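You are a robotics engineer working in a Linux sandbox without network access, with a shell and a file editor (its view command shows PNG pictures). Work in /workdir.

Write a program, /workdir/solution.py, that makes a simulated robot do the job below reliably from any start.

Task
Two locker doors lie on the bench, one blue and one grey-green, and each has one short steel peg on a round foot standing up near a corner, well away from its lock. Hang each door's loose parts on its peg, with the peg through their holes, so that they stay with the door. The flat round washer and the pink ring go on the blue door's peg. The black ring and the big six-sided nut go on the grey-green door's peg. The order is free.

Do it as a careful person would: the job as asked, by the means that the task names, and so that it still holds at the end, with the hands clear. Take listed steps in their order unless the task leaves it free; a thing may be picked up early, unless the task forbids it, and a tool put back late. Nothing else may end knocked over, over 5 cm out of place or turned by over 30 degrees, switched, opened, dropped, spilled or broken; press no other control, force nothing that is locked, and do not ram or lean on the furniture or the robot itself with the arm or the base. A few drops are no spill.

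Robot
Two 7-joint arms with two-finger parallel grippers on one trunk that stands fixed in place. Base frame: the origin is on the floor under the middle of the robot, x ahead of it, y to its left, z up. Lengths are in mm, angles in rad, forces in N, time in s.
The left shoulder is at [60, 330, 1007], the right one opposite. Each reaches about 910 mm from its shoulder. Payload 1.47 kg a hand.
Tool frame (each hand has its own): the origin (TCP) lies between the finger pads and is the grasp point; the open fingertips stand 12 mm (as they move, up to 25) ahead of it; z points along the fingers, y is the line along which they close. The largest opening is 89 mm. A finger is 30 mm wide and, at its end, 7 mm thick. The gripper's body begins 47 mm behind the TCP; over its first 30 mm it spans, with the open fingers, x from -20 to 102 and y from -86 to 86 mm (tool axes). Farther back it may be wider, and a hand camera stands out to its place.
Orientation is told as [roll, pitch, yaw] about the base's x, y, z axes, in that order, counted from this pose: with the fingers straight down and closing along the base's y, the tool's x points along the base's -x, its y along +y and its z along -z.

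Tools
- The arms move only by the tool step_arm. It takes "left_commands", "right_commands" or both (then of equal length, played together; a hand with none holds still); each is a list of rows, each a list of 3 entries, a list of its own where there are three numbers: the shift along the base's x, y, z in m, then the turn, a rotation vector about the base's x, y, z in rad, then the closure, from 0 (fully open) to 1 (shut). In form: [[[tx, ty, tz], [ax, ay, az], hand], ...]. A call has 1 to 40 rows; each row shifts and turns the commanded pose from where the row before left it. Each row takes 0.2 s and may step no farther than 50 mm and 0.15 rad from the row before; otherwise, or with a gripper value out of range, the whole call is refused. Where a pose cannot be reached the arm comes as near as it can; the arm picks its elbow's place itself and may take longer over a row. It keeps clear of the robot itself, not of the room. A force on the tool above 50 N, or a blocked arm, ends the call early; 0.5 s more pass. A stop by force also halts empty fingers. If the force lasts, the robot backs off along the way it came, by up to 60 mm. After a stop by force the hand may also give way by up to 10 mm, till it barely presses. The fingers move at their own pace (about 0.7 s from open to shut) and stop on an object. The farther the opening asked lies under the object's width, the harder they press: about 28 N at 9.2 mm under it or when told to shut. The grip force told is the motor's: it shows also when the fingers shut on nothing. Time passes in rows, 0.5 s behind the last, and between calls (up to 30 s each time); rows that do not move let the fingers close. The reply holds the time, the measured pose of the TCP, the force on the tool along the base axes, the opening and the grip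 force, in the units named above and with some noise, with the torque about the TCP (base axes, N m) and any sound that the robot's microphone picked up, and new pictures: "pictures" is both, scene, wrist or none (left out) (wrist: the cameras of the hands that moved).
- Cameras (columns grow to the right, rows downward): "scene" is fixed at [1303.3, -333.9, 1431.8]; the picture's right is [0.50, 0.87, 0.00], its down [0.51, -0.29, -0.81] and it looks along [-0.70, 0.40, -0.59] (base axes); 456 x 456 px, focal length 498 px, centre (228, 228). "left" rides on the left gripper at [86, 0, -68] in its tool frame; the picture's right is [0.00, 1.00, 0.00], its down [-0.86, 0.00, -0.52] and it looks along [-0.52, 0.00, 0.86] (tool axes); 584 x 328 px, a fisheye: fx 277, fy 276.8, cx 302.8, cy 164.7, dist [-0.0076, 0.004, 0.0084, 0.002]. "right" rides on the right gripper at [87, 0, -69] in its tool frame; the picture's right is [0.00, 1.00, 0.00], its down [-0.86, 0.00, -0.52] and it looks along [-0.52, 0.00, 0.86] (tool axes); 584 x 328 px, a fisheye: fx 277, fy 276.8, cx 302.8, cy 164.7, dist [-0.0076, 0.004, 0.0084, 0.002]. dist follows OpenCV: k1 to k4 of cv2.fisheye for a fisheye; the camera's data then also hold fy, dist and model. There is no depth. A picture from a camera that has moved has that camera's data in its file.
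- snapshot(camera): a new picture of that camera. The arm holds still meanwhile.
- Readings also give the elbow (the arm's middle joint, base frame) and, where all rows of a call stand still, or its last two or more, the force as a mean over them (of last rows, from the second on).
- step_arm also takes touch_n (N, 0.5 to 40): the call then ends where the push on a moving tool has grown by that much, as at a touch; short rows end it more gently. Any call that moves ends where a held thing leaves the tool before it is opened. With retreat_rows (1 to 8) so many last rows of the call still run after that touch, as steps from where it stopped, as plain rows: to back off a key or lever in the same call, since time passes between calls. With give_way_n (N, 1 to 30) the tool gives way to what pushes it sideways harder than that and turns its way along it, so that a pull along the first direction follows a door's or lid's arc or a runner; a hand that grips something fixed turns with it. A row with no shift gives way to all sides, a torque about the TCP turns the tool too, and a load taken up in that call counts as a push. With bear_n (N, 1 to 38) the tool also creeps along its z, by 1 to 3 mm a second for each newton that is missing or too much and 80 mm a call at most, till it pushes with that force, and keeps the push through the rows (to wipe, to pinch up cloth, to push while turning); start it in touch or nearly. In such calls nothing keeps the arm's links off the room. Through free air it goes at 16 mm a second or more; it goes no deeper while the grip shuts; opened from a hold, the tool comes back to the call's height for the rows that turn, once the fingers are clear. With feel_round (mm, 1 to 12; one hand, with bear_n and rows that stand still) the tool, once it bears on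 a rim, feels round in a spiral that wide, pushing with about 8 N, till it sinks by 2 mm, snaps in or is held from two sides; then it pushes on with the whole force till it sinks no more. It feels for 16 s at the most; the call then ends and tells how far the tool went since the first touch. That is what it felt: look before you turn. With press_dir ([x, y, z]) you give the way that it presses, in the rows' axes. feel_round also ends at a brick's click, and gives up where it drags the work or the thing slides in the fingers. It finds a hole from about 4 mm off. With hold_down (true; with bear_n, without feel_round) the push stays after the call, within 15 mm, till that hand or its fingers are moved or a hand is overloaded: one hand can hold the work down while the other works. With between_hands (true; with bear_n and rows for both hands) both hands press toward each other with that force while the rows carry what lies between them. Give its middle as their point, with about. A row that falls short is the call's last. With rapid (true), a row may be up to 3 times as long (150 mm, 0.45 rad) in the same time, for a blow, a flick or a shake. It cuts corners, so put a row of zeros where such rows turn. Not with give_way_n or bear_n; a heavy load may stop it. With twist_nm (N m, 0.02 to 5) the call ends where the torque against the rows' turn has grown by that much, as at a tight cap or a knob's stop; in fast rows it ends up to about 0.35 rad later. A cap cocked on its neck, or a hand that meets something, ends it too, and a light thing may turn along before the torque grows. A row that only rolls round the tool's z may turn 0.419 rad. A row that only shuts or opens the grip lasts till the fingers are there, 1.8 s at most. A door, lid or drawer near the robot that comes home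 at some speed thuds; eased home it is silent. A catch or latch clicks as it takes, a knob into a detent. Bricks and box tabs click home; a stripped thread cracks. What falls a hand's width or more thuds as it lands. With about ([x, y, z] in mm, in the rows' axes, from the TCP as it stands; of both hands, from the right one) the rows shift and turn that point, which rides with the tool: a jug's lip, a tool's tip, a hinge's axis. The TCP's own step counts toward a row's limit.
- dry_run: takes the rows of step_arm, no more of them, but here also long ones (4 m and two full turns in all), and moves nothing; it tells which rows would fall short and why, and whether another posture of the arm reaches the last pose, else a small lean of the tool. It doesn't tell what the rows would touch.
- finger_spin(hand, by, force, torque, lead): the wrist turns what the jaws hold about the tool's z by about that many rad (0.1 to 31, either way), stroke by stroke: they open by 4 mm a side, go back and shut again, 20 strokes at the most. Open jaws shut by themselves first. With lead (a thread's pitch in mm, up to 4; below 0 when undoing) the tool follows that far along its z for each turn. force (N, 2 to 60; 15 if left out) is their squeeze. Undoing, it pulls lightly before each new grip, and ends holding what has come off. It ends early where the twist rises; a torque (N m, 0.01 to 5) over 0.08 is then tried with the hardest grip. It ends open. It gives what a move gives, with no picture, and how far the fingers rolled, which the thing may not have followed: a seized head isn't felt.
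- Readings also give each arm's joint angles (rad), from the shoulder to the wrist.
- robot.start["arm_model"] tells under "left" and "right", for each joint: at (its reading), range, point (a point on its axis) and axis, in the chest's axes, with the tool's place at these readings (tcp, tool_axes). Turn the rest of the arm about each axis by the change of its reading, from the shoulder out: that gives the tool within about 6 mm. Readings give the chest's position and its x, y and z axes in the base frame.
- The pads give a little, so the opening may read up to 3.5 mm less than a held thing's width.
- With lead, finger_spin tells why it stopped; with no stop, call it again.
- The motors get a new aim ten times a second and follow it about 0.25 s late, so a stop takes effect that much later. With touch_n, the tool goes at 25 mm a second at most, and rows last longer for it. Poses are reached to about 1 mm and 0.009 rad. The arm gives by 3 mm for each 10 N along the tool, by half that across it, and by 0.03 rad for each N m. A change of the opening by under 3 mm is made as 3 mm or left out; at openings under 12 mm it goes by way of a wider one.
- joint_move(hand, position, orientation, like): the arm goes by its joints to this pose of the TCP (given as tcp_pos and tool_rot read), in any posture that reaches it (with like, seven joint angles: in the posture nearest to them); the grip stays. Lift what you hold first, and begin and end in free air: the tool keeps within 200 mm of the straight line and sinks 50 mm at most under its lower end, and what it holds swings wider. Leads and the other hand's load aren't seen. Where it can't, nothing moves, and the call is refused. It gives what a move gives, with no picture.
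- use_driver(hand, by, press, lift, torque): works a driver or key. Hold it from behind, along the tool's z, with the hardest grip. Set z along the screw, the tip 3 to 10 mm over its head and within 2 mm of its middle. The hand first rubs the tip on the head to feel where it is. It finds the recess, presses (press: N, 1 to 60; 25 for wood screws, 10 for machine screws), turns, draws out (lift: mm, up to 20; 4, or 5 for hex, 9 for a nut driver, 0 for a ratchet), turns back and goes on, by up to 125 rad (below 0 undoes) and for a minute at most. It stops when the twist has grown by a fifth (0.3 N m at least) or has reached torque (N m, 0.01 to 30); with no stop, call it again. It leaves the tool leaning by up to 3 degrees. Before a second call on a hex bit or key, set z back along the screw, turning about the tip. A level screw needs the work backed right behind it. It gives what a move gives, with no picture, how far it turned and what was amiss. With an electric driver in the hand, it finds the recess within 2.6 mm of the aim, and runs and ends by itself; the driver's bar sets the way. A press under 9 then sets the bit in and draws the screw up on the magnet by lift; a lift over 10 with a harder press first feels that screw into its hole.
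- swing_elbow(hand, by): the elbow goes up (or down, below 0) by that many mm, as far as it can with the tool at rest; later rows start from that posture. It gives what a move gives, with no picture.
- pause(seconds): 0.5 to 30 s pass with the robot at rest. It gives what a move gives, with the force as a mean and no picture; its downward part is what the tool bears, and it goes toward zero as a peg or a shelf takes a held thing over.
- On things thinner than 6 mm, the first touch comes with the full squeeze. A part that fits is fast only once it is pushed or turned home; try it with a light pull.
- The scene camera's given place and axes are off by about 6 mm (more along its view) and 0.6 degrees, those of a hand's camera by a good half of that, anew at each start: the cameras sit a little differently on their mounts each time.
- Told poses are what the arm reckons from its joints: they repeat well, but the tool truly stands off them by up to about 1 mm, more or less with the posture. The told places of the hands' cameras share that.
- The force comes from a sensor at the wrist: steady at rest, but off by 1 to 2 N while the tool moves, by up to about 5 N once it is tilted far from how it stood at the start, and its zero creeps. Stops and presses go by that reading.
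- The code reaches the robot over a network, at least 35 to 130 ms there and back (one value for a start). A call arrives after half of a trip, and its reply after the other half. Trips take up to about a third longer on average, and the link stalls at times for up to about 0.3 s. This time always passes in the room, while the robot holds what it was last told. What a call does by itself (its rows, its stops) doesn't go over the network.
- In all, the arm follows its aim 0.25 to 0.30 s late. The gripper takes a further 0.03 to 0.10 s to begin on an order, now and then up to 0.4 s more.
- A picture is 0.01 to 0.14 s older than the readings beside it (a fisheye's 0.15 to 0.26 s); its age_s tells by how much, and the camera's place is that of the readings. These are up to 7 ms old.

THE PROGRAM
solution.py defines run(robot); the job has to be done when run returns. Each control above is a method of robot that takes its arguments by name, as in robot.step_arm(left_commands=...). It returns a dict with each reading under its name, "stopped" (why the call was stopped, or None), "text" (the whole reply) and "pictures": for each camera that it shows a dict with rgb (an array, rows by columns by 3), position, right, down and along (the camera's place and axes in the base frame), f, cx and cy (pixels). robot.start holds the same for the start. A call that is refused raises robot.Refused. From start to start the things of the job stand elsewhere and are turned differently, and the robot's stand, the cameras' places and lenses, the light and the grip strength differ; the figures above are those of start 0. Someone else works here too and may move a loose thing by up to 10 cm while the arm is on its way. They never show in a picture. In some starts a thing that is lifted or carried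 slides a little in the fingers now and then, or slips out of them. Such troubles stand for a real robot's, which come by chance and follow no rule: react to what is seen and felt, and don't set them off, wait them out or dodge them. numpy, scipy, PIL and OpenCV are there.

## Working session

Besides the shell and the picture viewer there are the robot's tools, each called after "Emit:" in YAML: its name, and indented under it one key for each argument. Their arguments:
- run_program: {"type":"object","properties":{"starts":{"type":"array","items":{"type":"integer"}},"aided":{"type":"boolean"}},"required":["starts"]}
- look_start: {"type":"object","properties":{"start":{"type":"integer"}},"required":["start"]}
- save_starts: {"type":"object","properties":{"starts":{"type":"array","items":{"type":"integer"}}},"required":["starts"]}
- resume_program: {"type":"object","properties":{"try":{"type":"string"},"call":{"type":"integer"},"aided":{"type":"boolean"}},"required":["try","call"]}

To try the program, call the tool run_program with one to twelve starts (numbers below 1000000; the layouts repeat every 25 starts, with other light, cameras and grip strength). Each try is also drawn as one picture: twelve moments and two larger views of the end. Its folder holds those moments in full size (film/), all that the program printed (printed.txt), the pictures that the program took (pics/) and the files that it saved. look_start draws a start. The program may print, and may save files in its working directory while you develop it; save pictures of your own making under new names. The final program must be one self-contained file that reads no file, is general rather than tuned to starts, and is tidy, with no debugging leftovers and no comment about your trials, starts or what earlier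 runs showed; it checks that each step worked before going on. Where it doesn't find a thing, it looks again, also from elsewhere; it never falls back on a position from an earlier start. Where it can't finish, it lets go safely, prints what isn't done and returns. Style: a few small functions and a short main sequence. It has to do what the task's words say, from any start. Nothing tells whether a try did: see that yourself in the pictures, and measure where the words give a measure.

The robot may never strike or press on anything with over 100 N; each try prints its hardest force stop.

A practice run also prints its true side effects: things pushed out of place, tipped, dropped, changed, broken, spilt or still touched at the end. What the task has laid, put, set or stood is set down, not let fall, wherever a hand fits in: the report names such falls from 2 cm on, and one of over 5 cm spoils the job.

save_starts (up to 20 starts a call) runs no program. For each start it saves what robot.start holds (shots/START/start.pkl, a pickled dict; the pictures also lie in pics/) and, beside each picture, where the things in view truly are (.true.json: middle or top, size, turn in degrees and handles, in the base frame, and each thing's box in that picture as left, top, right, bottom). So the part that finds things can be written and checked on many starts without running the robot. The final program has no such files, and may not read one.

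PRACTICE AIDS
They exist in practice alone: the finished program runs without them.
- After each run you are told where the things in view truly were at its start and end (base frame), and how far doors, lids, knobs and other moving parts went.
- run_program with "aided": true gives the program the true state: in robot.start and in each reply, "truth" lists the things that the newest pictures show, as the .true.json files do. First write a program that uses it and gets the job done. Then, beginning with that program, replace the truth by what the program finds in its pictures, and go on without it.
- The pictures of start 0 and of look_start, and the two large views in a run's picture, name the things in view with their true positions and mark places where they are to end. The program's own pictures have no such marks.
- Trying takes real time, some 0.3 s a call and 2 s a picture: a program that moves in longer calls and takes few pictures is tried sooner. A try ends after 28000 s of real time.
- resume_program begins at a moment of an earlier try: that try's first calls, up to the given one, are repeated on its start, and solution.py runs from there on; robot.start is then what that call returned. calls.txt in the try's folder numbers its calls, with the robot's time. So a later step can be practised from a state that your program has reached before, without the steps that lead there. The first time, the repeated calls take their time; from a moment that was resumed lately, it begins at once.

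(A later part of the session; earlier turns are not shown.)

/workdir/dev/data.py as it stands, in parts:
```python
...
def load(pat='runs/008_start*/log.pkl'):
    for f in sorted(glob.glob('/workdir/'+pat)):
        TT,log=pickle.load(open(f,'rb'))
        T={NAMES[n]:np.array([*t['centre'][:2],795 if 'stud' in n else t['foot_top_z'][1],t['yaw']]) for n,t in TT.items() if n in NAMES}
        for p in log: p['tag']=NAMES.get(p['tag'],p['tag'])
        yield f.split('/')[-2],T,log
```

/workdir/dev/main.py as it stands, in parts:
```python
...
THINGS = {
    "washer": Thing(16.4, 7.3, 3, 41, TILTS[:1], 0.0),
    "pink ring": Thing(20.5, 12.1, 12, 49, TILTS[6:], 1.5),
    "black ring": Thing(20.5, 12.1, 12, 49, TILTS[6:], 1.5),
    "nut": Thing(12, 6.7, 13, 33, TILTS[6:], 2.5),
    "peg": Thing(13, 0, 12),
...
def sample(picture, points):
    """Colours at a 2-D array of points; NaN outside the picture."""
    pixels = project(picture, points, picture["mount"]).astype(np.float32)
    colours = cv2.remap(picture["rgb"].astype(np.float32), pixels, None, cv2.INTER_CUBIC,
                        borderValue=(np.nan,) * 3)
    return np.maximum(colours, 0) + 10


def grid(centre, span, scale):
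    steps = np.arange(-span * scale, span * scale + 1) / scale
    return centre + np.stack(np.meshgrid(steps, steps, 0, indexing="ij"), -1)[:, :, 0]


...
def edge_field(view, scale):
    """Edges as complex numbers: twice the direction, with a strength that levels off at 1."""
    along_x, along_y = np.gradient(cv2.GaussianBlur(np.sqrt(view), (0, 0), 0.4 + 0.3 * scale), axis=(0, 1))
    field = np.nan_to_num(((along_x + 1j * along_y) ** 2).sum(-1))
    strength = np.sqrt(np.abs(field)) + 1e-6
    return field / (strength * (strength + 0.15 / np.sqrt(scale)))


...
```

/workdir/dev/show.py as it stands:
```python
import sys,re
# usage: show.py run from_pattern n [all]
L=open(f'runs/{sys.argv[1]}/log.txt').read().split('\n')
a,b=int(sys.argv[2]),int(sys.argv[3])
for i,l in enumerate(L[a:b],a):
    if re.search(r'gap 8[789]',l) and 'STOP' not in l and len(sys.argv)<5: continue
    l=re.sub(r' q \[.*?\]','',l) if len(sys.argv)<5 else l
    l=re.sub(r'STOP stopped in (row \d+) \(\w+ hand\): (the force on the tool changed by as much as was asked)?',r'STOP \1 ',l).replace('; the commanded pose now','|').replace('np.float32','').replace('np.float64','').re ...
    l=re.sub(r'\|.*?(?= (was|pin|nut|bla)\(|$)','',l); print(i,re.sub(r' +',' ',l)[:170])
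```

```bash
cd /workdir && python3 dev/show.py 015_start41 282 312;  python3 dev/show.py 015_start41 496 525
```

```text
282  323.1 r tcp [546.8 -371.9 857.0] rot [0.0 0.6 3.06] gap 35.9 F [0.9 -0.5 0.1] bla(551,-372,827 y-124 t2)
283  324.4 r tcp [547.0 -372.4 857.1] rot [0.0 0.6 3.06] gap 35.9 F [0.1 0.1 -0.1] PIC54 bla(552,-372,828 y-124 t2)
284  see 54 black ring 0.65 [551.45 -373.01 840.17] d [1.75 -0.75 0.0] ERR [-0.6 -1.0 -0.8] tilt 2
285  see 54 nut 0.85 [607.32 -376.54 808.0] d [0.0 0.25 0.0] ERR [-0.7 -1.5 0.0] tilt 0
286 WORK_AROUND_NUT black ring [-5.81 0.18 16.53]
287  325.9 r tcp [602.9 -376.2 844.8] rot [0.0 0.6 3.04] gap 35.9 F [0.3 0.1 -0.2] bla(607,-376,815 y-125 t1) nut(608,-375,795 y115 t0)
288  327.3 r tcp [602.8 -376.1 844.9] rot [0.0 0.6 3.04] gap 35.9 F [0.4 0.0 -0.2] PIC55 bla(607,-376,815 y-125 t1) nut(608,-375,795 y115 t0)
289  see 55 black ring 0.65 [607.11 -377.0 828.0] d [-0.25 -0.25 0.0] ERR [0.1 -1.0 -1.0] tilt 1
290  328.4 r tcp [602.4 -385.4 847.6] rot [-0.24 0.59 2.89] gap 35.9 F [0.2 0.3 -0.3] bla(607,-381,815 y-126 t10) nut(608,-375,795 y115 t0)
291  330.9 r tcp [602.3 -385.8 835.8] rot [-0.25 0.59 2.89] gap 35.9 F [0.1 0.1 0.6] STOP row 10 bla(607,-381,803 y-126 t10) nut(608,-375,795 y115 t0)
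292  334.0 r tcp [602.9 -378.3 836.2] rot [-0.24 0.59 2.89] gap 35.9 F [0.1 -1.0 -0.4] STOP row 13 bla(608,-374,803 y-126 t10) nut(608,-373,795 y114 t0)
293  336.2 r tcp [603.8 -372.7 835.1] rot [-0.0 0.61 3.03] gap 35.9 F [1.1 -2.5 2.5] bla(609,-373,806 y-126 t1) nut(609,-373,795 y114 t0)
294  337.2 r tcp [603.8 -372.9 834.2] rot [-0.0 0.61 3.03] gap 35.9 F [-0.7 -2.3 5.7] bla(609,-373,805 y-126 t1) nut(609,-373,795 y114 t0)
295 WORK_AROUND_NUT -> False
296  338.3 r tcp [603.7 -371.1 855.5] rot [-0.0 0.6 3.03] gap 35.9 F [0.4 0.0 -0.4] bla(608,-371,826 y-126 t1) nut(608,-371,816 y114 t1)
297  339.5 r tcp [544.4 -371.7 857.3] rot [0.0 0.6 3.06] gap 35.9 F [0.5 -0.2 -0.3] bla(549,-371,828 y-124 t1) nut(549,-372,818 y116 t1)
298  340.9 r tcp [544.7 -371.3 857.1] rot [0.0 0.6 3.06] gap 35.9 F [0.4 0.1 -0.4] PIC56 bla(549,-371,828 y-124 t2) nut(549,-371,818 y116 t1)
299  see 56 black ring 0.63 [548.98 -372.17 840.19] d [-0.25 -0.25 0.0] ERR [-0.0 -1.2 -0.8] tilt 2
300  see 56 nut FAILED around [607.32 -376.79 808.0] [549.0 -371.0 824.0]
301 HANG SETBACK the nut is not where it was expected
302 PRINT Setback with the black ring: the nut is not where it was expected.
303  342.4 r tcp [544.7 -371.3 857.2] rot [0.0 0.6 3.06] gap 35.9 F [0.5 0.0 -0.4] bla(549,-371,828 y-124 t1) nut(549,-371,818 y116 t1)
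304  343.2 r tcp [544.6 -371.0 859.4] rot [0.0 0.6 3.06] gap 35.9 F [0.4 0.3 -0.3] bla(549,-371,830 y-124 t2) nut(549,-371,820 y116 t1)
305  347.6 r tcp [892.9 -248.1 859.5] rot [0.0 0.6 -3.04] gap 35.5 F [0.4 -0.2 -0.3] bla(897,-247,830 y-114 t1) nut(897,-247,820 y126 t1)
306  354.1 r tcp [892.3 -247.9 819.4] rot [0.0 0.6 -3.04] gap 35.5 F [0.1 -0.2 0.5] STOP row 29 bla(897,-247,790 y-114 t1) nut(897,-247,780 y126 t1)
307  355.1 r tcp [892.3 -247.9 819.3] rot [0.0 0.6 -3.04] gap 45.5 F [0.3 -0.3 -0.1] bla(897,-247,790 y-114 t1) nut(897,-247,780 y126 t0)
308  356.2 r tcp [892.3 -247.5 859.5] rot [0.0 0.6 -3.04] gap 45.5 F [0.3 -0.3 -0.2] 
309 INSPECT nut [606.97 -376.55 807.64]
496 PLAN_GRASP black ring [607.32 -376.54 795.59]
497 PLAN_GRASP -> [892.68 -248.71 821.12 0.1 0.6]
499  705.2 r tcp [892.8 -248.3 876.0] rot [0.0 0.6 -3.04] gap 48.5 F [0.7 -0.6 0.4] 
500  713.8 r tcp [893.0 -248.5 812.1] rot [0.0 0.6 -3.04] gap 48.5 F [0.3 -0.2 0.6] bla(897,-247,790 y-114 t1) nut(897,-247,780 y126 t0)
501  715.2 r tcp [893.0 -248.5 812.0] rot [0.0 0.6 -3.04] gap 48.5 F [0.3 -0.2 0.6] PIC129 bla(897,-247,790 y-114 t1) nut(897,-247,780 y126 t0)
502  see 129 black ring 0.77 [896.66 -248.32 803.69] d [0.0 0.0 0.0] ERR [-0.3 -1.3 0.7] tilt 1
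503  716.0 r tcp [893.1 -248.8 813.3] rot [0.0 0.6 -3.04] gap 48.5 F [0.2 -0.1 0.4] bla(897,-247,790 y-114 t1) nut(897,-247,780 y126 t0)
504  717.5 r tcp [893.1 -248.8 813.2] rot [0.0 0.6 -3.04] gap 35.5 F [0.3 -0.2 0.4] bla(897,-247,790 y-115 t1) nut(897,-247,780 y125 t0)
505  718.9 r tcp [893.4 -248.6 859.8] rot [-0.0 0.6 -3.04] gap 35.5 F [0.6 0.0 0.3] bla(897,-247,837 y-115 t1) nut(898,-247,827 y125 t0)
506 PICK -> [-2.43 -0.14 9.87]
507 HANG black ring [-2.43 -0.14 9.87] grey-green
508  723.5 r tcp [545.4 -371.8 850.2] rot [0.0 0.6 3.06] gap 35.5 F [-0.1 -0.1 -0.2] bla(550,-372,827 y-125 t1) nut(550,-372,817 y115 t1)
509  724.9 r tcp [545.3 -371.6 850.5] rot [0.0 0.6 3.06] gap 35.5 F [0.4 -0.4 0.2] PIC130 bla(549,-371,827 y-125 t1) nut(549,-372,817 y115 t1)
510  see 130 black ring 0.61 [549.13 -372.78 840.98] d [0.25 -1.0 0.0] ERR [0.1 -1.8 1.0] tilt 1
511  see 130 peg 0.92 [607.57 -376.54 795.0] d [0.25 0.0 0.0] ERR [-0.4 -1.5 0.0] tilt 0
512 LOWER_ONTO_PEG black ring [-2.15 0.84 10.06] [607.57 -376.54 795.0]
513  726.5 r tcp [600.3 -371.1 832.4] rot [-0.0 0.59 3.06] gap 35.5 F [-7.1 3.6 -0.4] bla(604,-371,809 y-125 t1) nut(604,-371,798 y115 t3)
514  727.4 r tcp [601.5 -372.2 834.6] rot [-0.0 0.6 3.06] gap 35.5 F [-8.5 7.1 -1.6] bla(606,-372,812 y-125 t1) nut(605,-372,800 y115 t4)
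515  728.3 r tcp [604.4 -376.4 837.5] rot [-0.0 0.6 3.06] gap 35.5 F [-8.0 4.9 -1.2] bla(608,-376,814 y-125 t1) nut(608,-376,802 y115 t5)
516  729.6 r tcp [604.7 -376.3 838.0] rot [0.0 0.6 3.06] gap 35.5 F [-8.5 5.6 0.4] PIC131 bla(609,-376,815 y-125 t1) nut(608,-376,802 y115 t5)
517  see 131 black ring 0.56 [608.02 -378.22 828.48] d [-0.5 -0.75 0.0] ERR [-1.0 -2.2 0.5] tilt 1
518  730.5 r tcp [604.8 -376.1 838.0] rot [0.0 0.6 3.05] gap 35.5 F [-8.6 4.7 1.5] bla(609,-376,815 y-125 t1) nut(608,-376,802 y115 t6)
519  731.6 r tcp [604.7 -375.5 837.2] rot [-0.0 0.61 3.06] gap 35.5 F [-0.4 0.6 -0.2] STOP row 3 bla(609,-375,814 y-125 t1) nut(608,-375,802 y115 t6)
520  733.0 r tcp [604.5 -375.8 837.3] rot [-0.0 0.61 3.05] gap 35.5 F [-0.4 0.6 -0.1] PIC132 bla(609,-375,814 y-125 t1) nut(608,-375,802 y115 t5)
521  see 132 black ring 0.56 [608.13 -377.46 827.8] d [0.25 0.25 0.0] ERR [-0.9 -2.5 0.8] tilt 1
522 LOWER_ONTO_PEG -> False
523  734.0 r tcp [604.7 -376.9 859.1] rot [-0.0 0.61 3.05] gap 35.5 F [0.1 -0.5 0.3] bla(609,-377,836 y-125 t1) nut(608,-376,824 y115 t5)
524  735.4 r tcp [545.3 -370.0 849.6] rot [0.0 0.6 3.06] gap 35.5 F [-0.8 0.0 -0.7] bla(549,-370,826 y-125 t1) nut(549,-370,814 y115 t6)
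```

```bash
cd /workdir && n=$(grep -n '^WORK_AROUND_NUT b' runs/015_start36/log.txt | head -1 | cut -d: -f1); python3 dev/show.py 015_start36 $((n-6)) $((n+50))
```

```text
281 HANG black ring [-6.0 -1.36 16.16] grey-green
282  330.2 r tcp [609.4 -312.5 856.4] rot [0.0 0.5 -3.1] gap 35.6 F [-1.2 0.4 1.3] bla(612,-312,825 y62 t1)
283  331.7 r tcp [609.9 -312.5 856.3] rot [0.0 0.5 -3.1] gap 35.6 F [-1.1 0.3 1.2] PIC54 bla(612,-312,825 y62 t1)
284  see 54 black ring 0.53 [613.31 -312.3 839.24] d [1.0 -1.25 0.0] ERR [1.3 -0.3 1.2] tilt 1
285  see 54 nut 0.61 [670.66 -308.83 808.0] d [0.75 0.0 0.0] ERR [-0.3 0.2 0.0] tilt 0
286 WORK_AROUND_NUT black ring [-5.16 -0.08 16.62]
287  333.5 r tcp [667.8 -308.8 844.7] rot [0.0 0.5 3.09] gap 35.6 F [-0.9 0.4 1.3] bla(670,-309,814 y57 t2) nut(671,-309,795 y-118 t0)
288  335.0 r tcp [667.6 -308.6 844.7] rot [0.0 0.5 3.09] gap 35.6 F [-1.0 0.6 1.1] PIC55 bla(670,-309,814 y57 t2) nut(671,-309,795 y-118 t0)
289  see 55 black ring 0.57 [671.09 -309.19 827.65] d [0.0 -0.5 0.0] ERR [1.1 -0.2 0.7] tilt 2
290  336.9 r tcp [666.3 -316.3 846.8] rot [-0.22 0.49 2.99] gap 35.6 F [-0.9 0.4 1.2] bla(669,-312,812 y57 t11) nut(671,-309,795 y-118 t0)
291  339.0 r tcp [666.4 -316.6 839.1] rot [-0.22 0.49 2.99] gap 35.6 F [-1.5 0.6 2.0] STOP row 7 bla(669,-312,805 y57 t11) nut(671,-309,795 y-118 t0)
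292  341.8 r tcp [665.7 -311.6 839.9] rot [-0.22 0.49 2.98] gap 35.6 F [-1.1 -0.4 1.3] STOP row 11 bla(668,-307,805 y56 t11) nut(671,-306,795 y-123 t0)
293  344.1 r tcp [666.0 -305.3 838.1] rot [0.0 0.5 3.09] gap 35.6 F [-0.2 -2.3 2.9] bla(668,-306,807 y57 t2) nut(671,-306,795 y-123 t0)
294  345.2 r tcp [666.1 -305.3 838.0] rot [0.0 0.51 3.09] gap 35.6 F [-3.3 -2.3 7.6] bla(668,-306,807 y57 t2) nut(671,-306,795 y-123 t0)
295 WORK_AROUND_NUT -> False
296  346.2 r tcp [665.6 -304.0 855.3] rot [0.0 0.5 3.09] gap 35.6 F [-1.2 0.4 0.9] bla(668,-304,824 y57 t2)
297  348.3 r tcp [609.6 -311.7 857.4] rot [0.0 0.5 -3.1] gap 35.6 F [-1.1 0.4 1.1] bla(612,-312,827 y62 t1)
298  349.8 r tcp [609.7 -311.7 857.4] rot [0.0 0.5 -3.1] gap 35.6 F [-1.2 0.5 1.1] PIC56 bla(612,-312,827 y62 t1)
299  see 56 black ring 0.54 [612.56 -311.55 840.33] d [-0.5 0.0 0.0] ERR [0.6 0.4 0.3] tilt 1
300  see 56 nut 0.62 [669.66 -306.08 808.0] d [-0.25 2.75 0.0] ERR [-0.3 -0.1 0.0] tilt 0
301 WORK_AROUND_NUT black ring [-5.6 -0.09 16.38]
302  351.5 r tcp [666.6 -305.6 844.3] rot [-0.0 0.5 3.06] gap 35.6 F [-1.1 0.1 1.0] bla(669,-306,810 y55 t1) nut(670,-306,795 y-124 t0)
303  352.9 r tcp [666.6 -305.6 844.7] rot [-0.0 0.5 3.06] gap 35.6 F [-0.9 0.3 1.2] PIC57 bla(669,-306,810 y55 t1) nut(670,-306,795 y-124 t0)
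304  see 57 black ring 0.44 [671.3 -306.97 827.64] d [1.75 -1.25 0.0] ERR [2.3 -1.0 4.6] tilt 1
305  354.0 r tcp [664.4 -314.9 847.5] rot [-0.23 0.49 2.95] gap 35.6 F [-1.3 0.5 1.3] bla(667,-309,808 y55 t11) nut(670,-306,795 y-124 t0)
306  355.7 r tcp [664.7 -315.1 843.6] rot [-0.22 0.49 2.95] gap 35.6 F [-1.1 0.4 1.9] STOP row 5 bla(667,-310,804 y55 t11) nut(671,-306,795 y-124 t0)
307  358.1 r tcp [665.0 -312.1 844.2] rot [-0.22 0.49 2.95] gap 35.6 F [-1.1 -0.2 1.7] STOP row 9 bla(668,-307,805 y54 t11) nut(671,-306,795 y-125 t0)
308  360.3 r tcp [664.8 -305.3 842.4] rot [-0.0 0.5 3.06] gap 35.6 F [-1.0 -0.5 3.5] bla(667,-305,807 y55 t1) nut(671,-306,795 y-125 t0)
309  361.4 r tcp [664.8 -305.2 842.3] rot [0.0 0.51 3.06] gap 35.6 F [-3.0 -1.6 7.8] bla(668,-305,807 y55 t1) nut(671,-306,795 y-125 t0)
310 WORK_AROUND_NUT -> False
311  362.5 r tcp [665.0 -303.8 855.1] rot [-0.0 0.5 3.06] gap 35.6 F [-0.9 0.2 1.2] bla(667,-304,820 y55 t1)
312  363.7 r tcp [608.5 -313.2 858.8] rot [0.0 0.5 -3.1] gap 35.6 F [-0.9 0.0 1.3] bla(611,-313,824 y62 t1)
313  365.2 r tcp [609.0 -311.4 857.9] rot [0.0 0.5 -3.1] gap 35.6 F [-1.0 0.1 0.9] PIC58 bla(611,-311,823 y62 t1)
314  see 58 black ring 0.48 [613.95 -311.97 840.84] d [2.0 -0.75 0.0] ERR [2.9 -1.0 4.8] tilt 1
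315  see 58 nut 0.63 [669.91 -305.58 808.0] d [0.0 3.25 0.0] ERR [-1.1 0.4 0.0] tilt 0
316 WORK_AROUND_NUT black ring [-3.88 0.74 17.33]
317  366.8 r tcp [665.5 -304.1 845.1] rot [0.0 0.5 2.85] gap 35.6 F [-0.7 0.2 1.2] bla(668,-305,810 y43 t1) nut(671,-306,795 y-125 t0)
318  368.3 r tcp [665.3 -303.6 844.9] rot [0.0 0.5 2.85] gap 35.6 F [-1.0 0.2 0.9] PIC59 bla(668,-304,810 y43 t0) nut(671,-306,795 y-125 t0)
319  see 59 black ring 0.43 [670.03 -305.74 827.84] d [0.25 0.0 0.0] ERR [2.0 -1.7 4.8] tilt 0
320  369.5 r tcp [664.3 -314.0 847.2] rot [-0.22 0.45 2.75] gap 35.6 F [-0.8 0.0 1.2] bla(667,-309,808 y43 t11) nut(671,-306,795 y-125 t0)
321  371.0 r tcp [664.5 -313.5 844.0] rot [-0.22 0.45 2.75] gap 35.6 F [-1.1 0.2 1.6] STOP row 4 bla(667,-309,805 y43 t11) nut(671,-306,795 y-125 t0)
322  374.0 r tcp [665.5 -304.9 845.5] rot [-0.22 0.45 2.75] gap 35.6 F [-1.3 0.1 3.5] STOP row 12 bla(668,-300,806 y43 t11) nut(671,-306,795 y-128 t0)
323  376.2 r tcp [666.3 -297.9 843.6] rot [0.0 0.5 2.85] gap 35.6 F [-0.8 -0.3 4.7] bla(668,-298,809 y43 t1) nut(671,-306,795 y-128 t0)
324  377.8 r tcp [666.1 -297.6 843.7] rot [0.0 0.5 2.85] gap 35.6 F [-1.3 0.1 2.5] STOP row 2 bla(668,-298,809 y43 t0) nut(671,-306,795 y-128 t0)
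325 WORK_AROUND_NUT -> False
326  378.9 r tcp [665.7 -297.9 859.0] rot [0.0 0.5 2.85] gap 35.6 F [-0.8 0.2 1.1] bla(668,-299,824 y43 t1)
327  380.3 r tcp [606.8 -310.7 857.5] rot [0.0 0.5 -3.1] gap 35.6 F [-0.9 0.3 1.2] bla(609,-311,823 y62 t1)
328  381.8 r tcp [607.0 -310.7 857.0] rot [0.0 0.5 -3.1] gap 35.6 F [-1.0 0.2 1.1] PIC60 bla(609,-311,822 y62 t1)
329  see 60 black ring 0.48 [611.66 -311.52 839.93] d [-0.25 -0.25 0.0] ERR [2.7 -0.5 4.9] tilt 1
330  see 60 nut 0.64 [670.41 -306.58 808.0] d [0.5 2.25 0.0] ERR [-0.6 -0.6 0.0] tilt 0
331 WORK_AROUND_NUT black ring [-4.11 0.98 17.2]
332  383.6 r tcp [666.1 -306.4 845.0] rot [-0.0 0.5 -3.02] gap 35.6 F [-1.0 0.4 1.2] bla(668,-306,810 y67 t1) nut(671,-306,795 y-128 t0)
333  385.1 r tcp [665.7 -306.3 845.0] rot [-0.0 0.5 -3.02] gap 35.6 F [-1.1 0.5 1.3] PIC61 bla(668,-306,810 y67 t1) nut(671,-306,795 y-128 t0)
334  see 61 black ring 0.48 [670.47 -306.14 827.95] d [0.0 0.5 0.0] ERR [2.5 -0.1 4.9] tilt 1
335  386.3 r tcp [664.5 -316.9 846.7] rot [-0.23 0.53 -3.14] gap 35.6 F [-1.1 0.1 1.1] bla(667,-311,808 y66 t12) nut(671,-306,795 y-128 t0)
336  388.1 r tcp [665.4 -316.7 842.5] rot [-0.23 0.53 -3.14] gap 35.6 F [-1.2 -0.2 1.6] STOP row 6 bla(668,-311,804 y66 t12) nut(670,-306,795 y-127 t0)
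```

```bash
cd /workdir && cat dev/exp3.py; grep -l feel_round dev/*.py; cat dev/exphead.py | head -40
```

```text
def nest_exp(robot,grip_off):
    bench,hand=setup(robot,'right','tealpeg'); door='grey-green'; peg=bench.pegs[door]
    for attempt in range(4):
        try: held=grab(bench,hand,'nut',door); hang(bench,hand,'nut',held,door); break
        except Setback as e: _print(e); hand.let_go(); hand.look_at(T('nut'),250)
    name='black ring'; held=grab(bench,hand,name,door,grip_off); tilt=hand.took_at[4]; h0=hand.heading_to(peg)
    hand.move(pose_for(np.r_[peg[:2],CARRY+12],h0,tilt,held),step=20); hand.look()
    _print('READY',hand.reply['time_s'],hand.read('finger_gap'),r1(held),tilt,h0,r1(peg))
    heading=h0
    V=[(.2,4,0,0,0),(.2,4,6,0,0),(.3,4,0,0,0),(.3,4,6,0,0)]
    for err in ((0,0),(1.2,0),(0,.1),(-1,-.14)):
      for th,e,bear,_,_ in V:
        dx,dyaw=err
        dy=np.radians(_T['nut']['yaw']-_T[name]['yaw'])+dyaw
        heading=h0+(heading+dy-h0+np.pi/6)%(np.pi/3)-np.pi/6
        hand.move(pose_for(np.r_[peg[:2],PEG_TIP+8+12],heading,tilt,held),step=10)
        ny=np.radians(_T['nut']['yaw'])+dyaw+np.pi/2
        u=level(heading+np.pi/2+(ny-heading-np.pi/2+np.pi/6)%(np.pi/3)-np.pi/6); w=np.cross(u,UP)
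        ring=T(name); nut=T('nut'); s0=f"pre n{(nut-T('tealpeg'))[:2]} dyaw {(_T['nut']['yaw']-_T[name]['yaw']+30)%60-30:.0f} rt {_T[name]['tilt']}"
        Et=held+(-12*UP-12.1*u)@hand.axes
        E=lambda: hand.axes@Et
        hand.play((nut-ring-e*u+dx*w)*[1,1,0],th*w,about=E().tolist())
        hand.feel_to(hand.tcp-14*UP); d1=808-(hand.tcp+E())[2]
        p=hand.tcp; hand.play(12*u,step=1,touch_n=4); s=(hand.tcp-p)@u; s1=f"d {d1:.1f} slid {s:.1f} dyaw {(_T['nut']['yaw']-_T[name]['yaw']+30)%60-30:.0f} nt {_T['nut']['tilt']}"
        if bear: hand.play(turn=-th*w,rows=8,about=E().tolist(),bear_n=bear,press_dir=u.tolist())
        else: hand.play(1.5*u,-th*w,rows=8,about=E().tolist())
        s2=f"lev d {808-(hand.tcp+E())[2]:.1f} F {r1(np.array([u,w,UP])@hand.read('ft_force'))} nt {_T['nut']['tilt']} {'STOP' if hand.reply['stopped'] else ''}"
        hand.play(-2*UP,step=1,touch_n=10); hand.play(-2.5*u,step=1.5)
        hand.play(-14*UP,step=1.5,touch_n=8)
        _l('RES',(th,e,bear),err,'IN ' if _T[name]['foot_top_z'][0]<798 else 'OUT',_T[name]['foot_top_z'][0],'|',s0,'|',s1,'|',s2,'| r',(T(name)-T('tealpeg'))[:2],'g',hand.read('finger_gap'))
        hand.play((PEG_TIP+8+12-(hand.tcp+hand.axes@held)[2])*UP,step=3)
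        if not hand.holds() or _T['nut']['foot_top_z'][0]>797: _print('END',TS('nut','tealpeg'),TS(name,'tealpeg')); return
def washer_exp(robot):
    bench,hand=setup(robot,'left','bluepeg')
    w=see(hand.look_at(T('washer'),190),'washer',T('washer')).place; off_=w-T('washer')
    V=[(0,''),(0,'press'),(.06,''),(.15,'steps'),(.15,'push'),(.8,''),(.15,'twist'),(.06,'lift')]
    first=True
    for off in (.1,-.2,0,.2,-.1):
      for v in V:
        tilt,mode=v
        w=T('washer')+off_; h0=hand.heading_to(w); y=np.radians(_T['washer']['yaw'])
        heading=h0+(y+off-h0+np.pi/8)%(np.pi/4)-np.pi/8
        depth,slope=1.5,np.tan(tilt)+1e-6
        ahead=(min(depth/slope,30*np.cos(tilt))-depth*slope)/2
        pose=pose_for(w-3*UP-ahead*level(heading),heading,tilt,FINGERTIP)
        if first: hand.move(raised(pose,55)); hand.look(); first=False
        hand.closure=1-41/89
        hand.move(raised(pose,12)); hand.move(raised(pose,6))
        hand.feel_to(pose[:3]-5*UP)
        z0=hand.tcp[2]; c0=T('washer'); y0=_T['washer']['yaw']; extra=''
        if mode=='press': hand.play(-3*UP,rows=2)
        if mode=='lift': hand.play(1.5*UP,rows=2)
        if mode=='steps':
            for o in (37,34,31): hand.grip(o)
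        if mode=='push':
            u=level(heading+np.pi/2); u*=np.sign((np.array([560,250,0])-w)@u); hand.play(30*u,step=4); hand.play(-4*u); extra=f"turned {_T['washer']['yaw']-y0}"
        if mode=='twist':
            hand.closure=1; hand.play(turn=.3*UP,rows=3,about=(w-hand.tcp).tolist())
        hand.grip(0); st=hand.reply['stopped']
        g=hand.read('finger_gap'); z1=hand.tcp[2]
        hand.play((z0+7-hand.tcp[2])*UP,rows=2); g2=hand.read('finger_gap'); up=_T['washer']['foot_top_z']; tl=_T['washer']['tilt']
        _l('RES',v,off,'OK ' if up[0]>782 else 'BAD',f"dz {z1-z0:.1f} gap {g} {g2} t{tl} dyaw {_T['washer']['yaw']-y0}",extra,'STOP' if st else '')
        if up[0]>782: hand.play((z0+.5-hand.tcp[2])*UP,rows=2)
        hand.grip(41); hand.play(12*UP)
def _run(robot):
    lay=LAY.get(tuple(round(x) for x in [t for t in robot.start['truth'] if t['name'].startswith('teal') and 'stud' in t['name']][0]['centre'][:2]))
    washer_exp(robot) if lay in WASH else nest_exp(robot,{6:0,13:.5}[lay])
dev/exp1.py

# ======== experiment ========
def T(n): 
    t=_T[n]; return np.array([*t['centre'][:2],t['foot_top_z'][1]],float)
def TS(n,rel=None):
    t=_T[n]; c=np.array(t['centre'][:2])-(np.array(_T[rel]['centre'][:2]) if rel else 0)
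    return f"{n} {c.astype(int).tolist()} yaw {t['yaw']:.0f} tilt {t['tilt']} z {t['foot_top_z']}"
def setup(robot,side,peg):
    bench=Bench(robot)
    for t in robot.start['truth']:
        if t['name'] in _N: _T[_N[t['name']]]=t
    hand=bench.hands[side=='right']; hand.turn_camera_outward()
    bench.rims=np.zeros((0,3))
    door='blue' if peg=='bluepeg' else 'grey-green'
    bench.pegs[door]=hand.pegs[door]=calibrate(hand,np.r_[T(peg)[:2],FOOT_TOP])
    return bench,hand

def grab(bench,hand,name,door,flats=None):
    for attempt in range(6):
        try:
            seen=inspect(hand,name,T(name))
            if flats is not None:
                global plan_grasp
                old=plan_grasp
                def pg(hand,name,seen,peg,points,blocked):
                    p=old(hand,name,seen,peg,points,blocked); y=np.radians(_T[name]['yaw'])+flats; h=p[3]+(y-p[3]+np.pi/6)%(np.pi/3)-np.pi/6
                    part=THINGS[name]; tilt=p[4]+.05; depth,slope=(part.height-part.lift)/2,np.tan(tilt)
                    ahead=(min(depth/slope,30*np.cos(tilt))-depth*slope)/2
                    return pose_for(seen.place-part.height*UP-ahead*level(h),h,tilt,FINGERTIP)
                plan_grasp=pg
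            try: held=pick(bench,hand,name,seen,door,[])
            finally:
                if flats is not None: plan_grasp=old
            hand.play(rows=10)
            if not hand.holds(): raise Setback('slip')
            return held
        except Setback as e: _print(e); hand.let_go(); hand.look_at(T(name),250)
def r1(x): return np.round(x,1).tolist()
```

```bash
cd /workdir && n=$(grep -n '^PICK pink' runs/015_start39/log.txt | head -1 | cut -d: -f1); python3 dev/show.py 015_start39 $((n+10)) $((n+175)) | grep -v 'INSPECT [a-z]\|PLAN_GRASP [a-z]\|PRINT\|PIC[0-9]'
```

```text
193 PICK -> [-2.77 0.52 15.34]
194 HANG pink ring [-2.77 0.52 15.34] blue
195  241.0 l tcp [619.1 -22.7 856.8] rot [0.0 0.3 2.6] gap 0.0 F [0.7 0.1 0.2] STOP row 8 the held thing left the tool; the commanded pose is now the measured one 
196 HANG SETBACK stopped in row 8 (left hand): the held thing left the tool
198  242.2 l tcp [619.1 -22.8 856.8] rot [0.0 0.3 2.6] gap 0.0 F [0.7 0.3 0.1] 
199  243.0 l tcp [619.3 -22.7 858.8] rot [0.0 0.3 2.6] gap 0.0 F [0.6 0.3 0.0] 
205  see 41 pink ring FAILED around [620.34 -23.32 789.28] [623.0 -60.0 789.0]
206 INSPECT SETBACK the pink ring is not where it was expected
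217 LIKELY_PLACES pink ring [792.0 812.0 832.0]
218 LIKELY_PLACES -> [[623.0 -59.0 792.0]]
224  see 46 pink ring 0.86 [621.99 -57.64 792.0] d [-1.25 1.75 0.0] ERR [-1.0 2.4 -3.0] tilt 0
225  see 47 pink ring 0.84 [621.24 -58.39 792.0] d [-2.0 1.0 0.0] ERR [-1.8 1.6 -3.0] tilt 0
226  see 46 pink ring 0.85 [622.06 -58.34 794.12] d [0.0 0.0 0.0] ERR [-0.9 1.7 -0.9] tilt 0
227  see 47 pink ring 0.83 [622.06 -58.34 794.12] d [0.0 0.0 0.0] ERR [-0.9 1.7 -0.9] tilt 0
228 INSPECT -> Match(score=(0.8520881) place=array([622.06241494 -58.3431521 794.12240248]) yaw=(0.0))
229 PICK pink ring blue
231 PLAN_GRASP -> [621.36 -57.86 810.82 -0.6 0.3]
233  283.1 l tcp [622.1 -57.9 865.7] rot [0.0 0.3 2.54] gap 48.8 F [0.7 0.3 0.2] 
234  288.8 l tcp [622.0 -57.8 829.0] rot [0.0 0.3 2.54] gap 48.8 F [0.3 0.7 0.6] STOP row 25 pin(623,-60,783 y-164 t0)
236  see 48 pink ring 0.8 [622.06 -58.34 794.12] d [0.0 0.0 0.0] ERR [-0.9 1.7 -0.9] tilt 0
237  291.2 l tcp [621.9 -57.8 858.3] rot [0.0 0.3 2.54] gap 48.8 F [0.5 0.3 0.0] 
238 DRAG pink ring [622.06 -58.34 794.12]
239  292.4 l tcp [620.1 -56.7 868.0] rot [-0.0 0.6 2.53] gap 48.8 F [0.5 0.2 0.2] 
240  293.7 l tcp [620.1 -57.0 866.8] rot [-0.0 0.6 2.53] gap 0.0 F [0.4 0.6 0.0] 
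241  301.9 l tcp [620.3 -57.3 813.8] rot [-0.0 0.6 2.53] gap 0.0 F [0.6 0.6 0.1] STOP row 38 pin(624,-60,783 y-164 t0)
242  304.3 l tcp [634.3 -48.5 816.2] rot [0.01 0.61 2.52] gap 0.0 F [-3.1 -8.2 4.6] pin(637,-56,782 y-142 t3)
243 DRAG -> None
244 PICK SETBACK there was no room for the fingers beside the pink ring
246  305.5 l tcp [634.8 -48.4 816.3] rot [0.01 0.61 2.53] gap 0.0 F [-2.3 -8.4 4.4] pin(637,-56,782 y-141 t4)
247  306.9 l tcp [638.4 -39.1 855.3] rot [-0.0 0.6 2.53] gap 0.0 F [0.6 0.4 0.0] 
253  see 49 pink ring 0.86 [642.11 -51.97 794.12] d [-2.25 -8.75 0.0] ERR [-0.9 2.0 -0.9] tilt 0
254  see 50 pink ring 0.85 [642.11 -52.47 794.12] d [-2.25 -9.25 0.0] ERR [-0.9 1.5 -0.9] tilt 0
255  see 49 pink ring 0.86 [642.05 -52.31 795.0] d [-0.25 0.0 0.0] ERR [-1.0 1.7 -0.0] tilt 0
256  see 50 pink ring 0.84 [642.3 -52.56 795.0] d [0.0 -0.25 0.0] ERR [-0.7 1.4 -0.0] tilt 0
257 INSPECT -> Match(score=(0.85643744) place=array([642.20189925 -52.45220418 795.16611237]) yaw=(0.0))
258 PICK pink ring blue
260 PLAN_GRASP -> [641.88 -51.67 811.86 -1.18 0.3]
262  316.8 l tcp [641.8 -51.2 867.2] rot [0.0 0.3 1.96] gap 48.8 F [0.5 0.4 0.2] 
263  323.9 l tcp [641.9 -52.0 819.1] rot [0.0 0.3 1.96] gap 48.8 F [0.4 0.0 0.2] STOP row 32 pin(643,-54,783 y-120 t0)
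265  see 51 pink ring 0.82 [642.45 -52.7 795.17] d [0.25 -0.25 0.0] ERR [-0.5 1.3 0.2] tilt 0
266 PICK SETBACK there was no room for the fingers beside the pink ring
268  326.5 l tcp [642.2 -51.4 819.4] rot [0.0 0.3 1.96] gap 48.8 F [0.7 -1.3 0.8] pin(643,-54,783 y-120 t0)
269  327.7 l tcp [642.3 -51.1 857.9] rot [0.0 0.3 1.96] gap 48.8 F [0.3 0.4 -0.4] 
275  see 52 pink ring 0.86 [641.96 -52.7 795.17] d [-0.75 -0.5 0.0] ERR [-1.0 1.3 0.2] tilt 0
276  see 53 pink ring 0.85 [642.46 -52.2 795.17] d [-0.25 0.0 0.0] ERR [-0.5 1.8 0.2] tilt 0
277  see 52 pink ring 0.86 [641.91 -52.0 793.72] d [0.0 0.25 0.0] ERR [-1.1 2.0 -1.3] tilt 0
278  see 53 pink ring 0.85 [642.16 -52.25 793.72] d [0.25 0.0 0.0] ERR [-0.8 1.7 -1.3] tilt 0
279 INSPECT -> Match(score=(0.86264855) place=array([642.05720668 -52.15816781 793.87061274]) yaw=(0.0))
280 PICK pink ring blue
282 PLAN_GRASP -> [641.21 -52.17 810.57 0.02 0.3]
284  336.7 l tcp [641.0 -52.2 866.0] rot [0.0 0.3 -3.12] gap 48.8 F [0.7 0.5 0.3] 
285  342.9 l tcp [641.0 -52.2 825.1] rot [0.0 0.3 -3.12] gap 48.8 F [0.7 0.6 0.5] STOP row 28 pin(643,-54,783 y-120 t0)
287  see 54 pink ring 0.85 [641.56 -52.41 793.87] d [-0.5 -0.25 0.0] ERR [-1.4 1.6 -1.1] tilt 0
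288  345.6 l tcp [640.5 -52.1 859.0] rot [0.0 0.3 -3.12] gap 48.8 F [0.6 0.3 0.2] 
289 DRAG pink ring [642.06 -52.16 793.87]
290  347.2 l tcp [640.6 -52.1 866.8] rot [-0.0 0.6 2.56] gap 48.8 F [0.8 0.2 0.0] 
291  348.4 l tcp [641.1 -50.8 866.5] rot [-0.01 0.6 2.56] gap 0.0 F [1.0 0.5 0.2] 
292  356.6 l tcp [640.8 -51.2 813.8] rot [-0.01 0.6 2.56] gap 0.0 F [0.9 0.5 0.3] STOP row 38 pin(644,-54,783 y-120 t0)
293  359.0 l tcp [638.7 -35.1 815.7] rot [0.0 0.61 2.55] gap 0.0 F [0.7 -9.1 2.4] pin(642,-42,783 y-121 t0)
294 DRAG -> None
295 PICK SETBACK there was no room for the fingers beside the pink ring
297  360.2 l tcp [638.7 -35.0 815.7] rot [0.0 0.61 2.55] gap 0.0 F [0.4 -8.8 2.5] pin(642,-42,783 y-121 t0)
298  361.4 l tcp [640.8 -25.7 855.6] rot [-0.01 0.6 2.56] gap 0.0 F [0.7 0.6 -0.1] 
304  see 55 pink ring 0.86 [641.8 -42.52 793.87] d [-5.0 -13.0 0.0] ERR [-1.2 2.5 -1.1] tilt 0
305  see 56 pink ring 0.83 [641.8 -43.27 793.87] d [-5.0 -13.75 0.0] ERR [-1.2 1.7 -1.1] tilt 0
306  see 55 pink ring 0.86 [642.11 -42.98 795.21] d [0.0 0.0 0.0] ERR [-0.9 2.0 0.2] tilt 0
307  see 56 pink ring 0.82 [642.36 -42.98 795.21] d [0.25 0.0 0.0] ERR [-0.6 2.0 0.2] tilt 0
308 INSPECT -> Match(score=(0.8575832) place=array([642.16785833 -42.97203954 794.95317833]) yaw=(0.0))
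309 PICK pink ring blue
311 PLAN_GRASP -> [641.43 -43.4 811.65 0.53 0.3]
313  370.6 l tcp [641.4 -43.4 867.2] rot [0.0 0.3 -2.61] gap 48.8 F [0.9 0.4 0.3] 
314  377.1 l tcp [641.5 -43.5 825.6] rot [0.0 0.3 -2.61] gap 48.8 F [0.5 0.8 0.7] STOP row 28 pin(643,-45,783 y-121 t0)
316  see 57 pink ring 0.9 [641.67 -43.22 794.95] d [-0.5 -0.25 0.0] ERR [-1.3 1.8 -0.0] tilt 0
317 PICK SETBACK there was no room for the fingers beside the pink ring
319  379.8 l tcp [641.5 -43.5 825.6] rot [0.0 0.3 -2.61] gap 48.8 F [0.5 0.7 0.4] pin(643,-45,783 y-121 t0)
320  380.9 l tcp [641.6 -43.1 858.5] rot [0.0 0.3 -2.61] gap 48.8 F [0.8 0.3 -0.1] 
326  see 58 pink ring 0.86 [641.87 -43.1 794.95] d [-0.75 -0.5 0.0] ERR [-1.1 1.9 -0.0] tilt 0
327  see 59 pink ring 0.81 [642.37 -42.6 794.95] d [-0.25 0.0 0.0] ERR [-0.6 2.4 -0.0] tilt 0
328  see 58 pink ring 0.86 [641.81 -42.65 793.53] d [0.0 0.0 0.0] ERR [-1.2 2.3 -1.5] tilt 0
329  see 59 pink ring 0.82 [641.81 -42.4 793.53] d [0.0 0.25 0.0] ERR [-1.2 2.6 -1.5] tilt 0
330 INSPECT -> Match(score=(0.86398435) place=array([641.72081414 -42.46551282 793.09867911]) yaw=(0.0))
331 PICK pink ring blue
333 PLAN_GRASP -> [641.89 -41.63 809.8 -1.77 0.3]
335  392.9 l tcp [642.4 -41.8 864.9] rot [-0.0 0.3 1.37] gap 48.8 F [0.8 0.4 -0.1] 
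336  400.4 l tcp [642.4 -41.5 813.3] rot [-0.0 0.3 1.37] gap 48.8 F [0.6 0.5 -0.1] STOP row 35 pin(643,-45,783 y-121 t0)
338  see 60 pink ring 0.73 [641.97 -45.22 798.92] d [0.25 -2.75 0.0] ERR [-1.0 -0.2 3.9] tilt 0
339  402.7 l tcp [642.3 -41.6 814.2] rot [-0.0 0.3 1.37] gap 48.8 F [0.6 0.4 0.0] pin(643,-45,783 y-121 t0)
340  404.2 l tcp [642.4 -41.5 814.3] rot [-0.0 0.3 1.37] gap 40.0 F [0.5 0.4 -0.1] pin(642,-44,783 y-120 t0)
341  405.4 l tcp [642.6 -41.2 858.9] rot [-0.0 0.3 1.37] gap 40.0 F [0.5 0.7 -0.3] pin(642,-44,828 y-120 t0)
342 PICK -> [-1.03 -0.26 15.79]
343 HANG pink ring [-1.03 -0.26 15.79] blue
344  408.8 l tcp [610.6 146.7 856.2] rot [0.0 0.3 2.82] gap 35.6 F [0.4 0.6 -0.2] pin(617,144,823 y-18 t1)
346  see 61 pink ring 0.45 [619.23 143.02 840.83] d [5.0 -2.5 0.0] ERR [2.2 -1.0 4.8] tilt 0
347  see 61 washer 0.83 [671.32 142.01 798.0] d [2.5 14.25 0.0] ERR [-0.7 2.0 0.0] tilt 0
348 LOWER_ONTO_PEG pink ring [4.25 0.52 17.45] [671.32 142.01 798.0]
349  411.5 l tcp [662.0 144.4 841.8] rot [-0.0 0.3 2.84] gap 35.6 F [0.3 0.2 0.1] was(672,140,795 y-105 t0) pin(669,142,809 y-17 t1)
351  see 62 pink ring 0.48 [670.57 143.3 826.65] d [-0.25 1.25 0.0] ERR [1.6 0.3 4.7] tilt 1
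352  413.8 l tcp [663.2 143.9 841.9] rot [-0.0 0.3 2.84] gap 35.6 F [0.6 0.8 0.0] was(672,140,795 y-105 t0) pin(670,142,809 y-17 t1)
353  416.6 l tcp [663.5 143.8 830.5] rot [-0.0 0.3 2.84] gap 35.6 F [0.8 0.6 0.9] STOP row 11 was(672,140,795 y-105 t1) pin(670,141,797 y-17 t1)
355  see 63 pink ring 0.48 [671.37 140.9 815.15] d [-0.5 -1.0 0.0] ERR [1.4 -0.1 5.2] tilt 1
356 LOWER_ONTO_PEG -> True
357  419.1 l tcp [663.5 143.8 830.5] rot [-0.0 0.3 2.84] gap 48.4 F [0.6 0.6 0.5] was(672,140,795 y-105 t0) pin(670,141,798 y-17 t0)
```

```bash
cd /workdir && cat > dev/t11.py <<'EOF'
import sys,pickle; sys.path.insert(0,'dev')
import main as M, numpy as np, cv2
from PIL import Image
T=[]
for a in sys.argv[1:]:
    r,ns=a.split(':'); P=pickle.load(open(f'runs/{r}/log.pkl','rb'))
    for n in ns.split(','):
        p=P[int(n)]; name,around,m=p['fits'][-1]
        c=m['place']-(M.THINGS[name].height-6)*M.UP
        v=M.sample(p,M.grid(c,70,1.5)); e=np.abs(M.edge_field(v,1.5))
        im=np.nan_to_num(v-10).clip(0,255); im=(255*(im/255)**.8).astype(np.uint8)[::-1,::-1]
        ee=cv2.applyColorMap(np.uint8(e*255),cv2.COLORMAP_JET)[::-1,::-1,::-1]
        T.append(np.vstack([im,ee]))
w=6; T+=[T[0]*0]*(-len(T)%w)
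Image.fromarray(np.vstack([np.hstack(T[i:i+w]) for i in range(0,len(T),w)])).save('/tmp/a.png')
EOF
for s in 37 39 40; do grep -B5 '^PICK [a-z]' runs/015_start$s/log.txt | grep -o 'see [0-9]* [a-z ]*' | uniq | awk '{printf "%s:%s ", $2,$3}'; echo; done
```

```text
27:washer 28:washer 27:washer 28:washer 40:pink 41:pink 40:pink 41:pink 43:pink 44:pink 43:pink 44:pink 51:pink 52:pink 51:pink 52:pink 54:pink 55:pink 54:pink 55:pink 62:nut 63:nut 62:nut 63:nut 70:black 71:black 70:black 71:black 
27:washer 28:washer 27:washer 28:washer 38:pink 39:pink 38:pink 39:pink 46:pink 47:pink 46:pink 47:pink 49:pink 50:pink 49:pink 50:pink 52:pink 53:pink 52:pink 53:pink 55:pink 56:pink 55:pink 56:pink 58:pink 59:pink 58:pink 59:pink 66:nut 67:nut 66:nut 67:nut 74:black 75:black 74:black 75:black 82:black 83:black 82:black 83:black 85:black 86:black 85:black 86:black 
27:washer 28:washer 27:washer 28:washer 35:pink 36:pink 35:pink 36:pink 43:nut 44:nut 43:nut 44:nut 46:nut 47:nut 46:nut 47:nut 54:black 55:black 54:black 55:black 
```

```bash
cd /workdir && python3 dev/t11.py 015_start39:46,47,58,59,82,83 015_start37:27,51,52,62 015_start40:43,44
```

```text
(no output)
```

View /tmp/a.png

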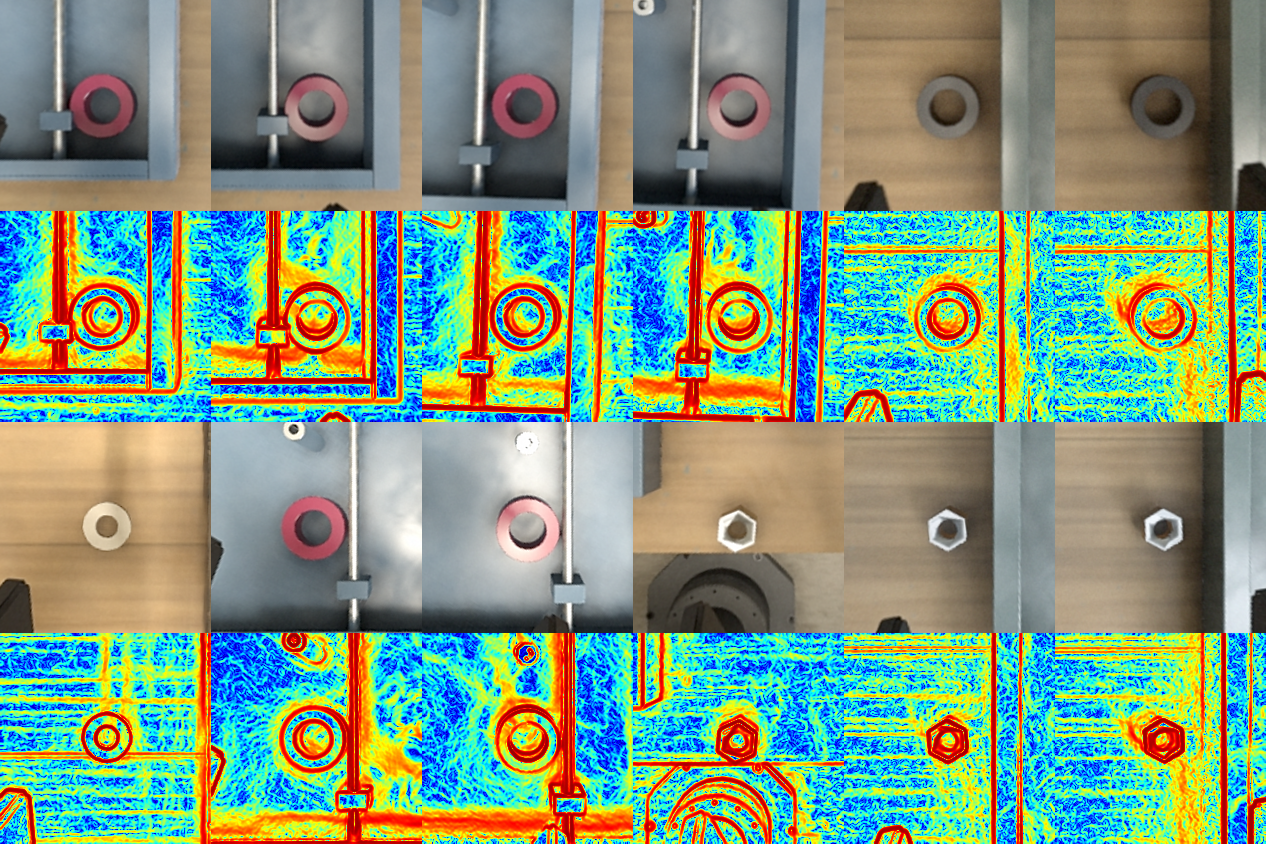

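```bash
cd /workdir && grep -h -A5 '^DRAG [a-z]' runs/01[2-5]*/log.txt | grep -B2 '^DRAG ->' | grep -v '^--\|DRAG' | sed -E 's/ q \[[^]]*\]//; s/STOP stopped in (row [0-9]+).*(asked|one)/STOP \1/; s/, / /g' | cut -c1-170 | head -40
cat > dev/t12.py <<'EOF'
import sys,pickle; sys.path.insert(0,'dev')
import main as M, numpy as np, cv2
from PIL import Image
def sharp(pictures,place,th=.88):
    points=M.grid(place,70,1)
    a,b=(np.uint8(np.abs(M.edge_field(M.sample(p,points),1))>th) for p in pictures)
    k=np.ones((7,7))
    return (a&cv2.dilate(b,k)|b&cv2.dilate(a,k))>0
T=[]
for a in sys.argv[1:]:
    r,ns=a.split(':'); P=pickle.load(open(f'runs/{r}/log.pkl','rb'))
    for n in ns.split(','):
        ps=P[int(n):int(n)+2]; name,around,m=ps[0]['fits'][-1]
        c=m['place']-(M.THINGS[name].height-12)*M.UP
        v=M.sample(ps[0],M.grid(c,70,1))
        im=np.nan_to_num(v-10).clip(0,255); im=(255*(im/255)**.8).astype(np.uint8)
        im[sharp(ps,c,.8)]=(0,0,255); im[sharp(ps,c,.87)]=(0,255,0)
        cv2.circle(im,(70,70),int(M.THINGS[name].radius+6),(255,255,0))
        T.append(im[::-1,::-1])
w=8; T+=[T[0]*0]*(-len(T)%w)
Image.fromarray(np.vstack([np.hstack(T[i:i+w]) for i in range(0,len(T),w)])).save('/tmp/a.png')
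EOF
A=""; for d in 015_start35 015_start36 015_start37 015_start39 015_start40 015_start41 014_start28; do A="$A $d:$(grep -B5 '^PICK [a-z]' runs/$d/log.txt | grep -o 'see [0-9]*' | awk 'NR%4==1{printf "%s%s", (NR>1?",":""), $2}')"; done; echo $A; python3 dev/t12.py $A
```

```text
   140.0 l tcp [816.9 439.2 808.4] rot [-0.0 0.6 -3.0] gap 0.0 F [-0.1 -0.6 0.4] STOP row 40; the commanded pose now l  was(817,439,780 y64 t0)
   144.8 l tcp [756.6 439.3 808.4] rot [0.0 0.6 -3.0] gap 0.0 F [2.2 -0.6 4.0]   was(760,440,780 y66 t0)
   165.7 l tcp [759.0 440.0 808.6] rot [-0.0 0.6 -2.98] gap 0.0 F [-0.4 -0.5 0.2] STOP row 39; the commanded pose now l  was(759,440,780 y66 t0)
   170.5 l tcp [698.8 439.3 808.4] rot [0.0 0.61 -2.98] gap 0.0 F [2.6 -0.5 4.4]   was(703,440,780 y66 t0)
   404.0 r tcp [537.5 -324.8 817.4] rot [0.0 0.6 3.13] gap 0.0 F [-0.1 -0.4 0.3] STOP row 33; the commanded pose now   nut(540,-325,780 y-169 t0)
   406.4 r tcp [556.3 -306.9 817.3] rot [0.0 0.61 3.13] gap 0.0 F [-0.9 -0.6 3.9]   nut(558,-308,780 y-169 t0)
   304.5 l tcp [599.7 7.7 815.0] rot [0.01 0.6 2.61] gap 0.0 F [-0.4 -0.8 0.0] STOP row 37; the commanded pose now l  pin(603,7,783 y-27 t0)
   306.9 l tcp [589.9 31.1 813.8] rot [0.01 0.6 2.61] gap 0.0 F [0.1 -1.0 0.7]   pin(593,27,783 y-24 t0)
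   301.9 l tcp [620.3 -57.3 813.8] rot [-0.0 0.6 2.53] gap 0.0 F [0.6 0.6 0.1] STOP row 38; the commanded pose now l  pin(624,-60,783 y-164 t0)
   304.3 l tcp [634.3 -48.5 816.2] rot [0.01 0.61 2.52] gap 0.0 F [-3.1 -8.2 4.6]   pin(637,-56,782 y-142 t3)
   356.6 l tcp [640.8 -51.2 813.8] rot [-0.01 0.6 2.56] gap 0.0 F [0.9 0.5 0.3] STOP row 38; the commanded pose now l  pin(644,-54,783 y-120 t0)
   359.0 l tcp [638.7 -35.1 815.7] rot [0.0 0.61 2.55] gap 0.0 F [0.7 -9.1 2.4]   pin(642,-42,783 y-121 t0)
   557.0 r tcp [830.5 -244.4 811.0] rot [-0.01 0.6 -3.04] gap 0.0 F [-1.1 -1.0 1.0] STOP row 39; the commanded pose now   bla(834,-244,780 y14 t0)
   560.1 r tcp [807.0 -234.4 809.9] rot [-0.01 0.61 -3.04] gap 0.0 F [-1.2 -1.0 2.6]   bla(812,-234,780 y21 t0)
   276.3 r tcp [593.9 -228.9 821.8] rot [0.0 0.6 -2.96] gap 0.0 F [0.6 -1.8 0.4] STOP row 31; the commanded pose now   nut(597,-230,780 y62 t0)
   278.8 r tcp [576.8 -211.9 822.0] rot [0.0 0.6 -2.96] gap 0.0 F [1.6 -2.4 3.7]   nut(581,-214,780 y62 t0)
015_start35:27,35,43,51 015_start36:27,35,43,51,68 015_start37:27,40,43,51,54,62,70 015_start39:27,38,46,49,52,55,58,66,74,82,85 015_start40:27,35,43,46,54 015_start41:27,35,43,51,127,140,150 014_start28:24,32,64,71,74,82,87,92
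```

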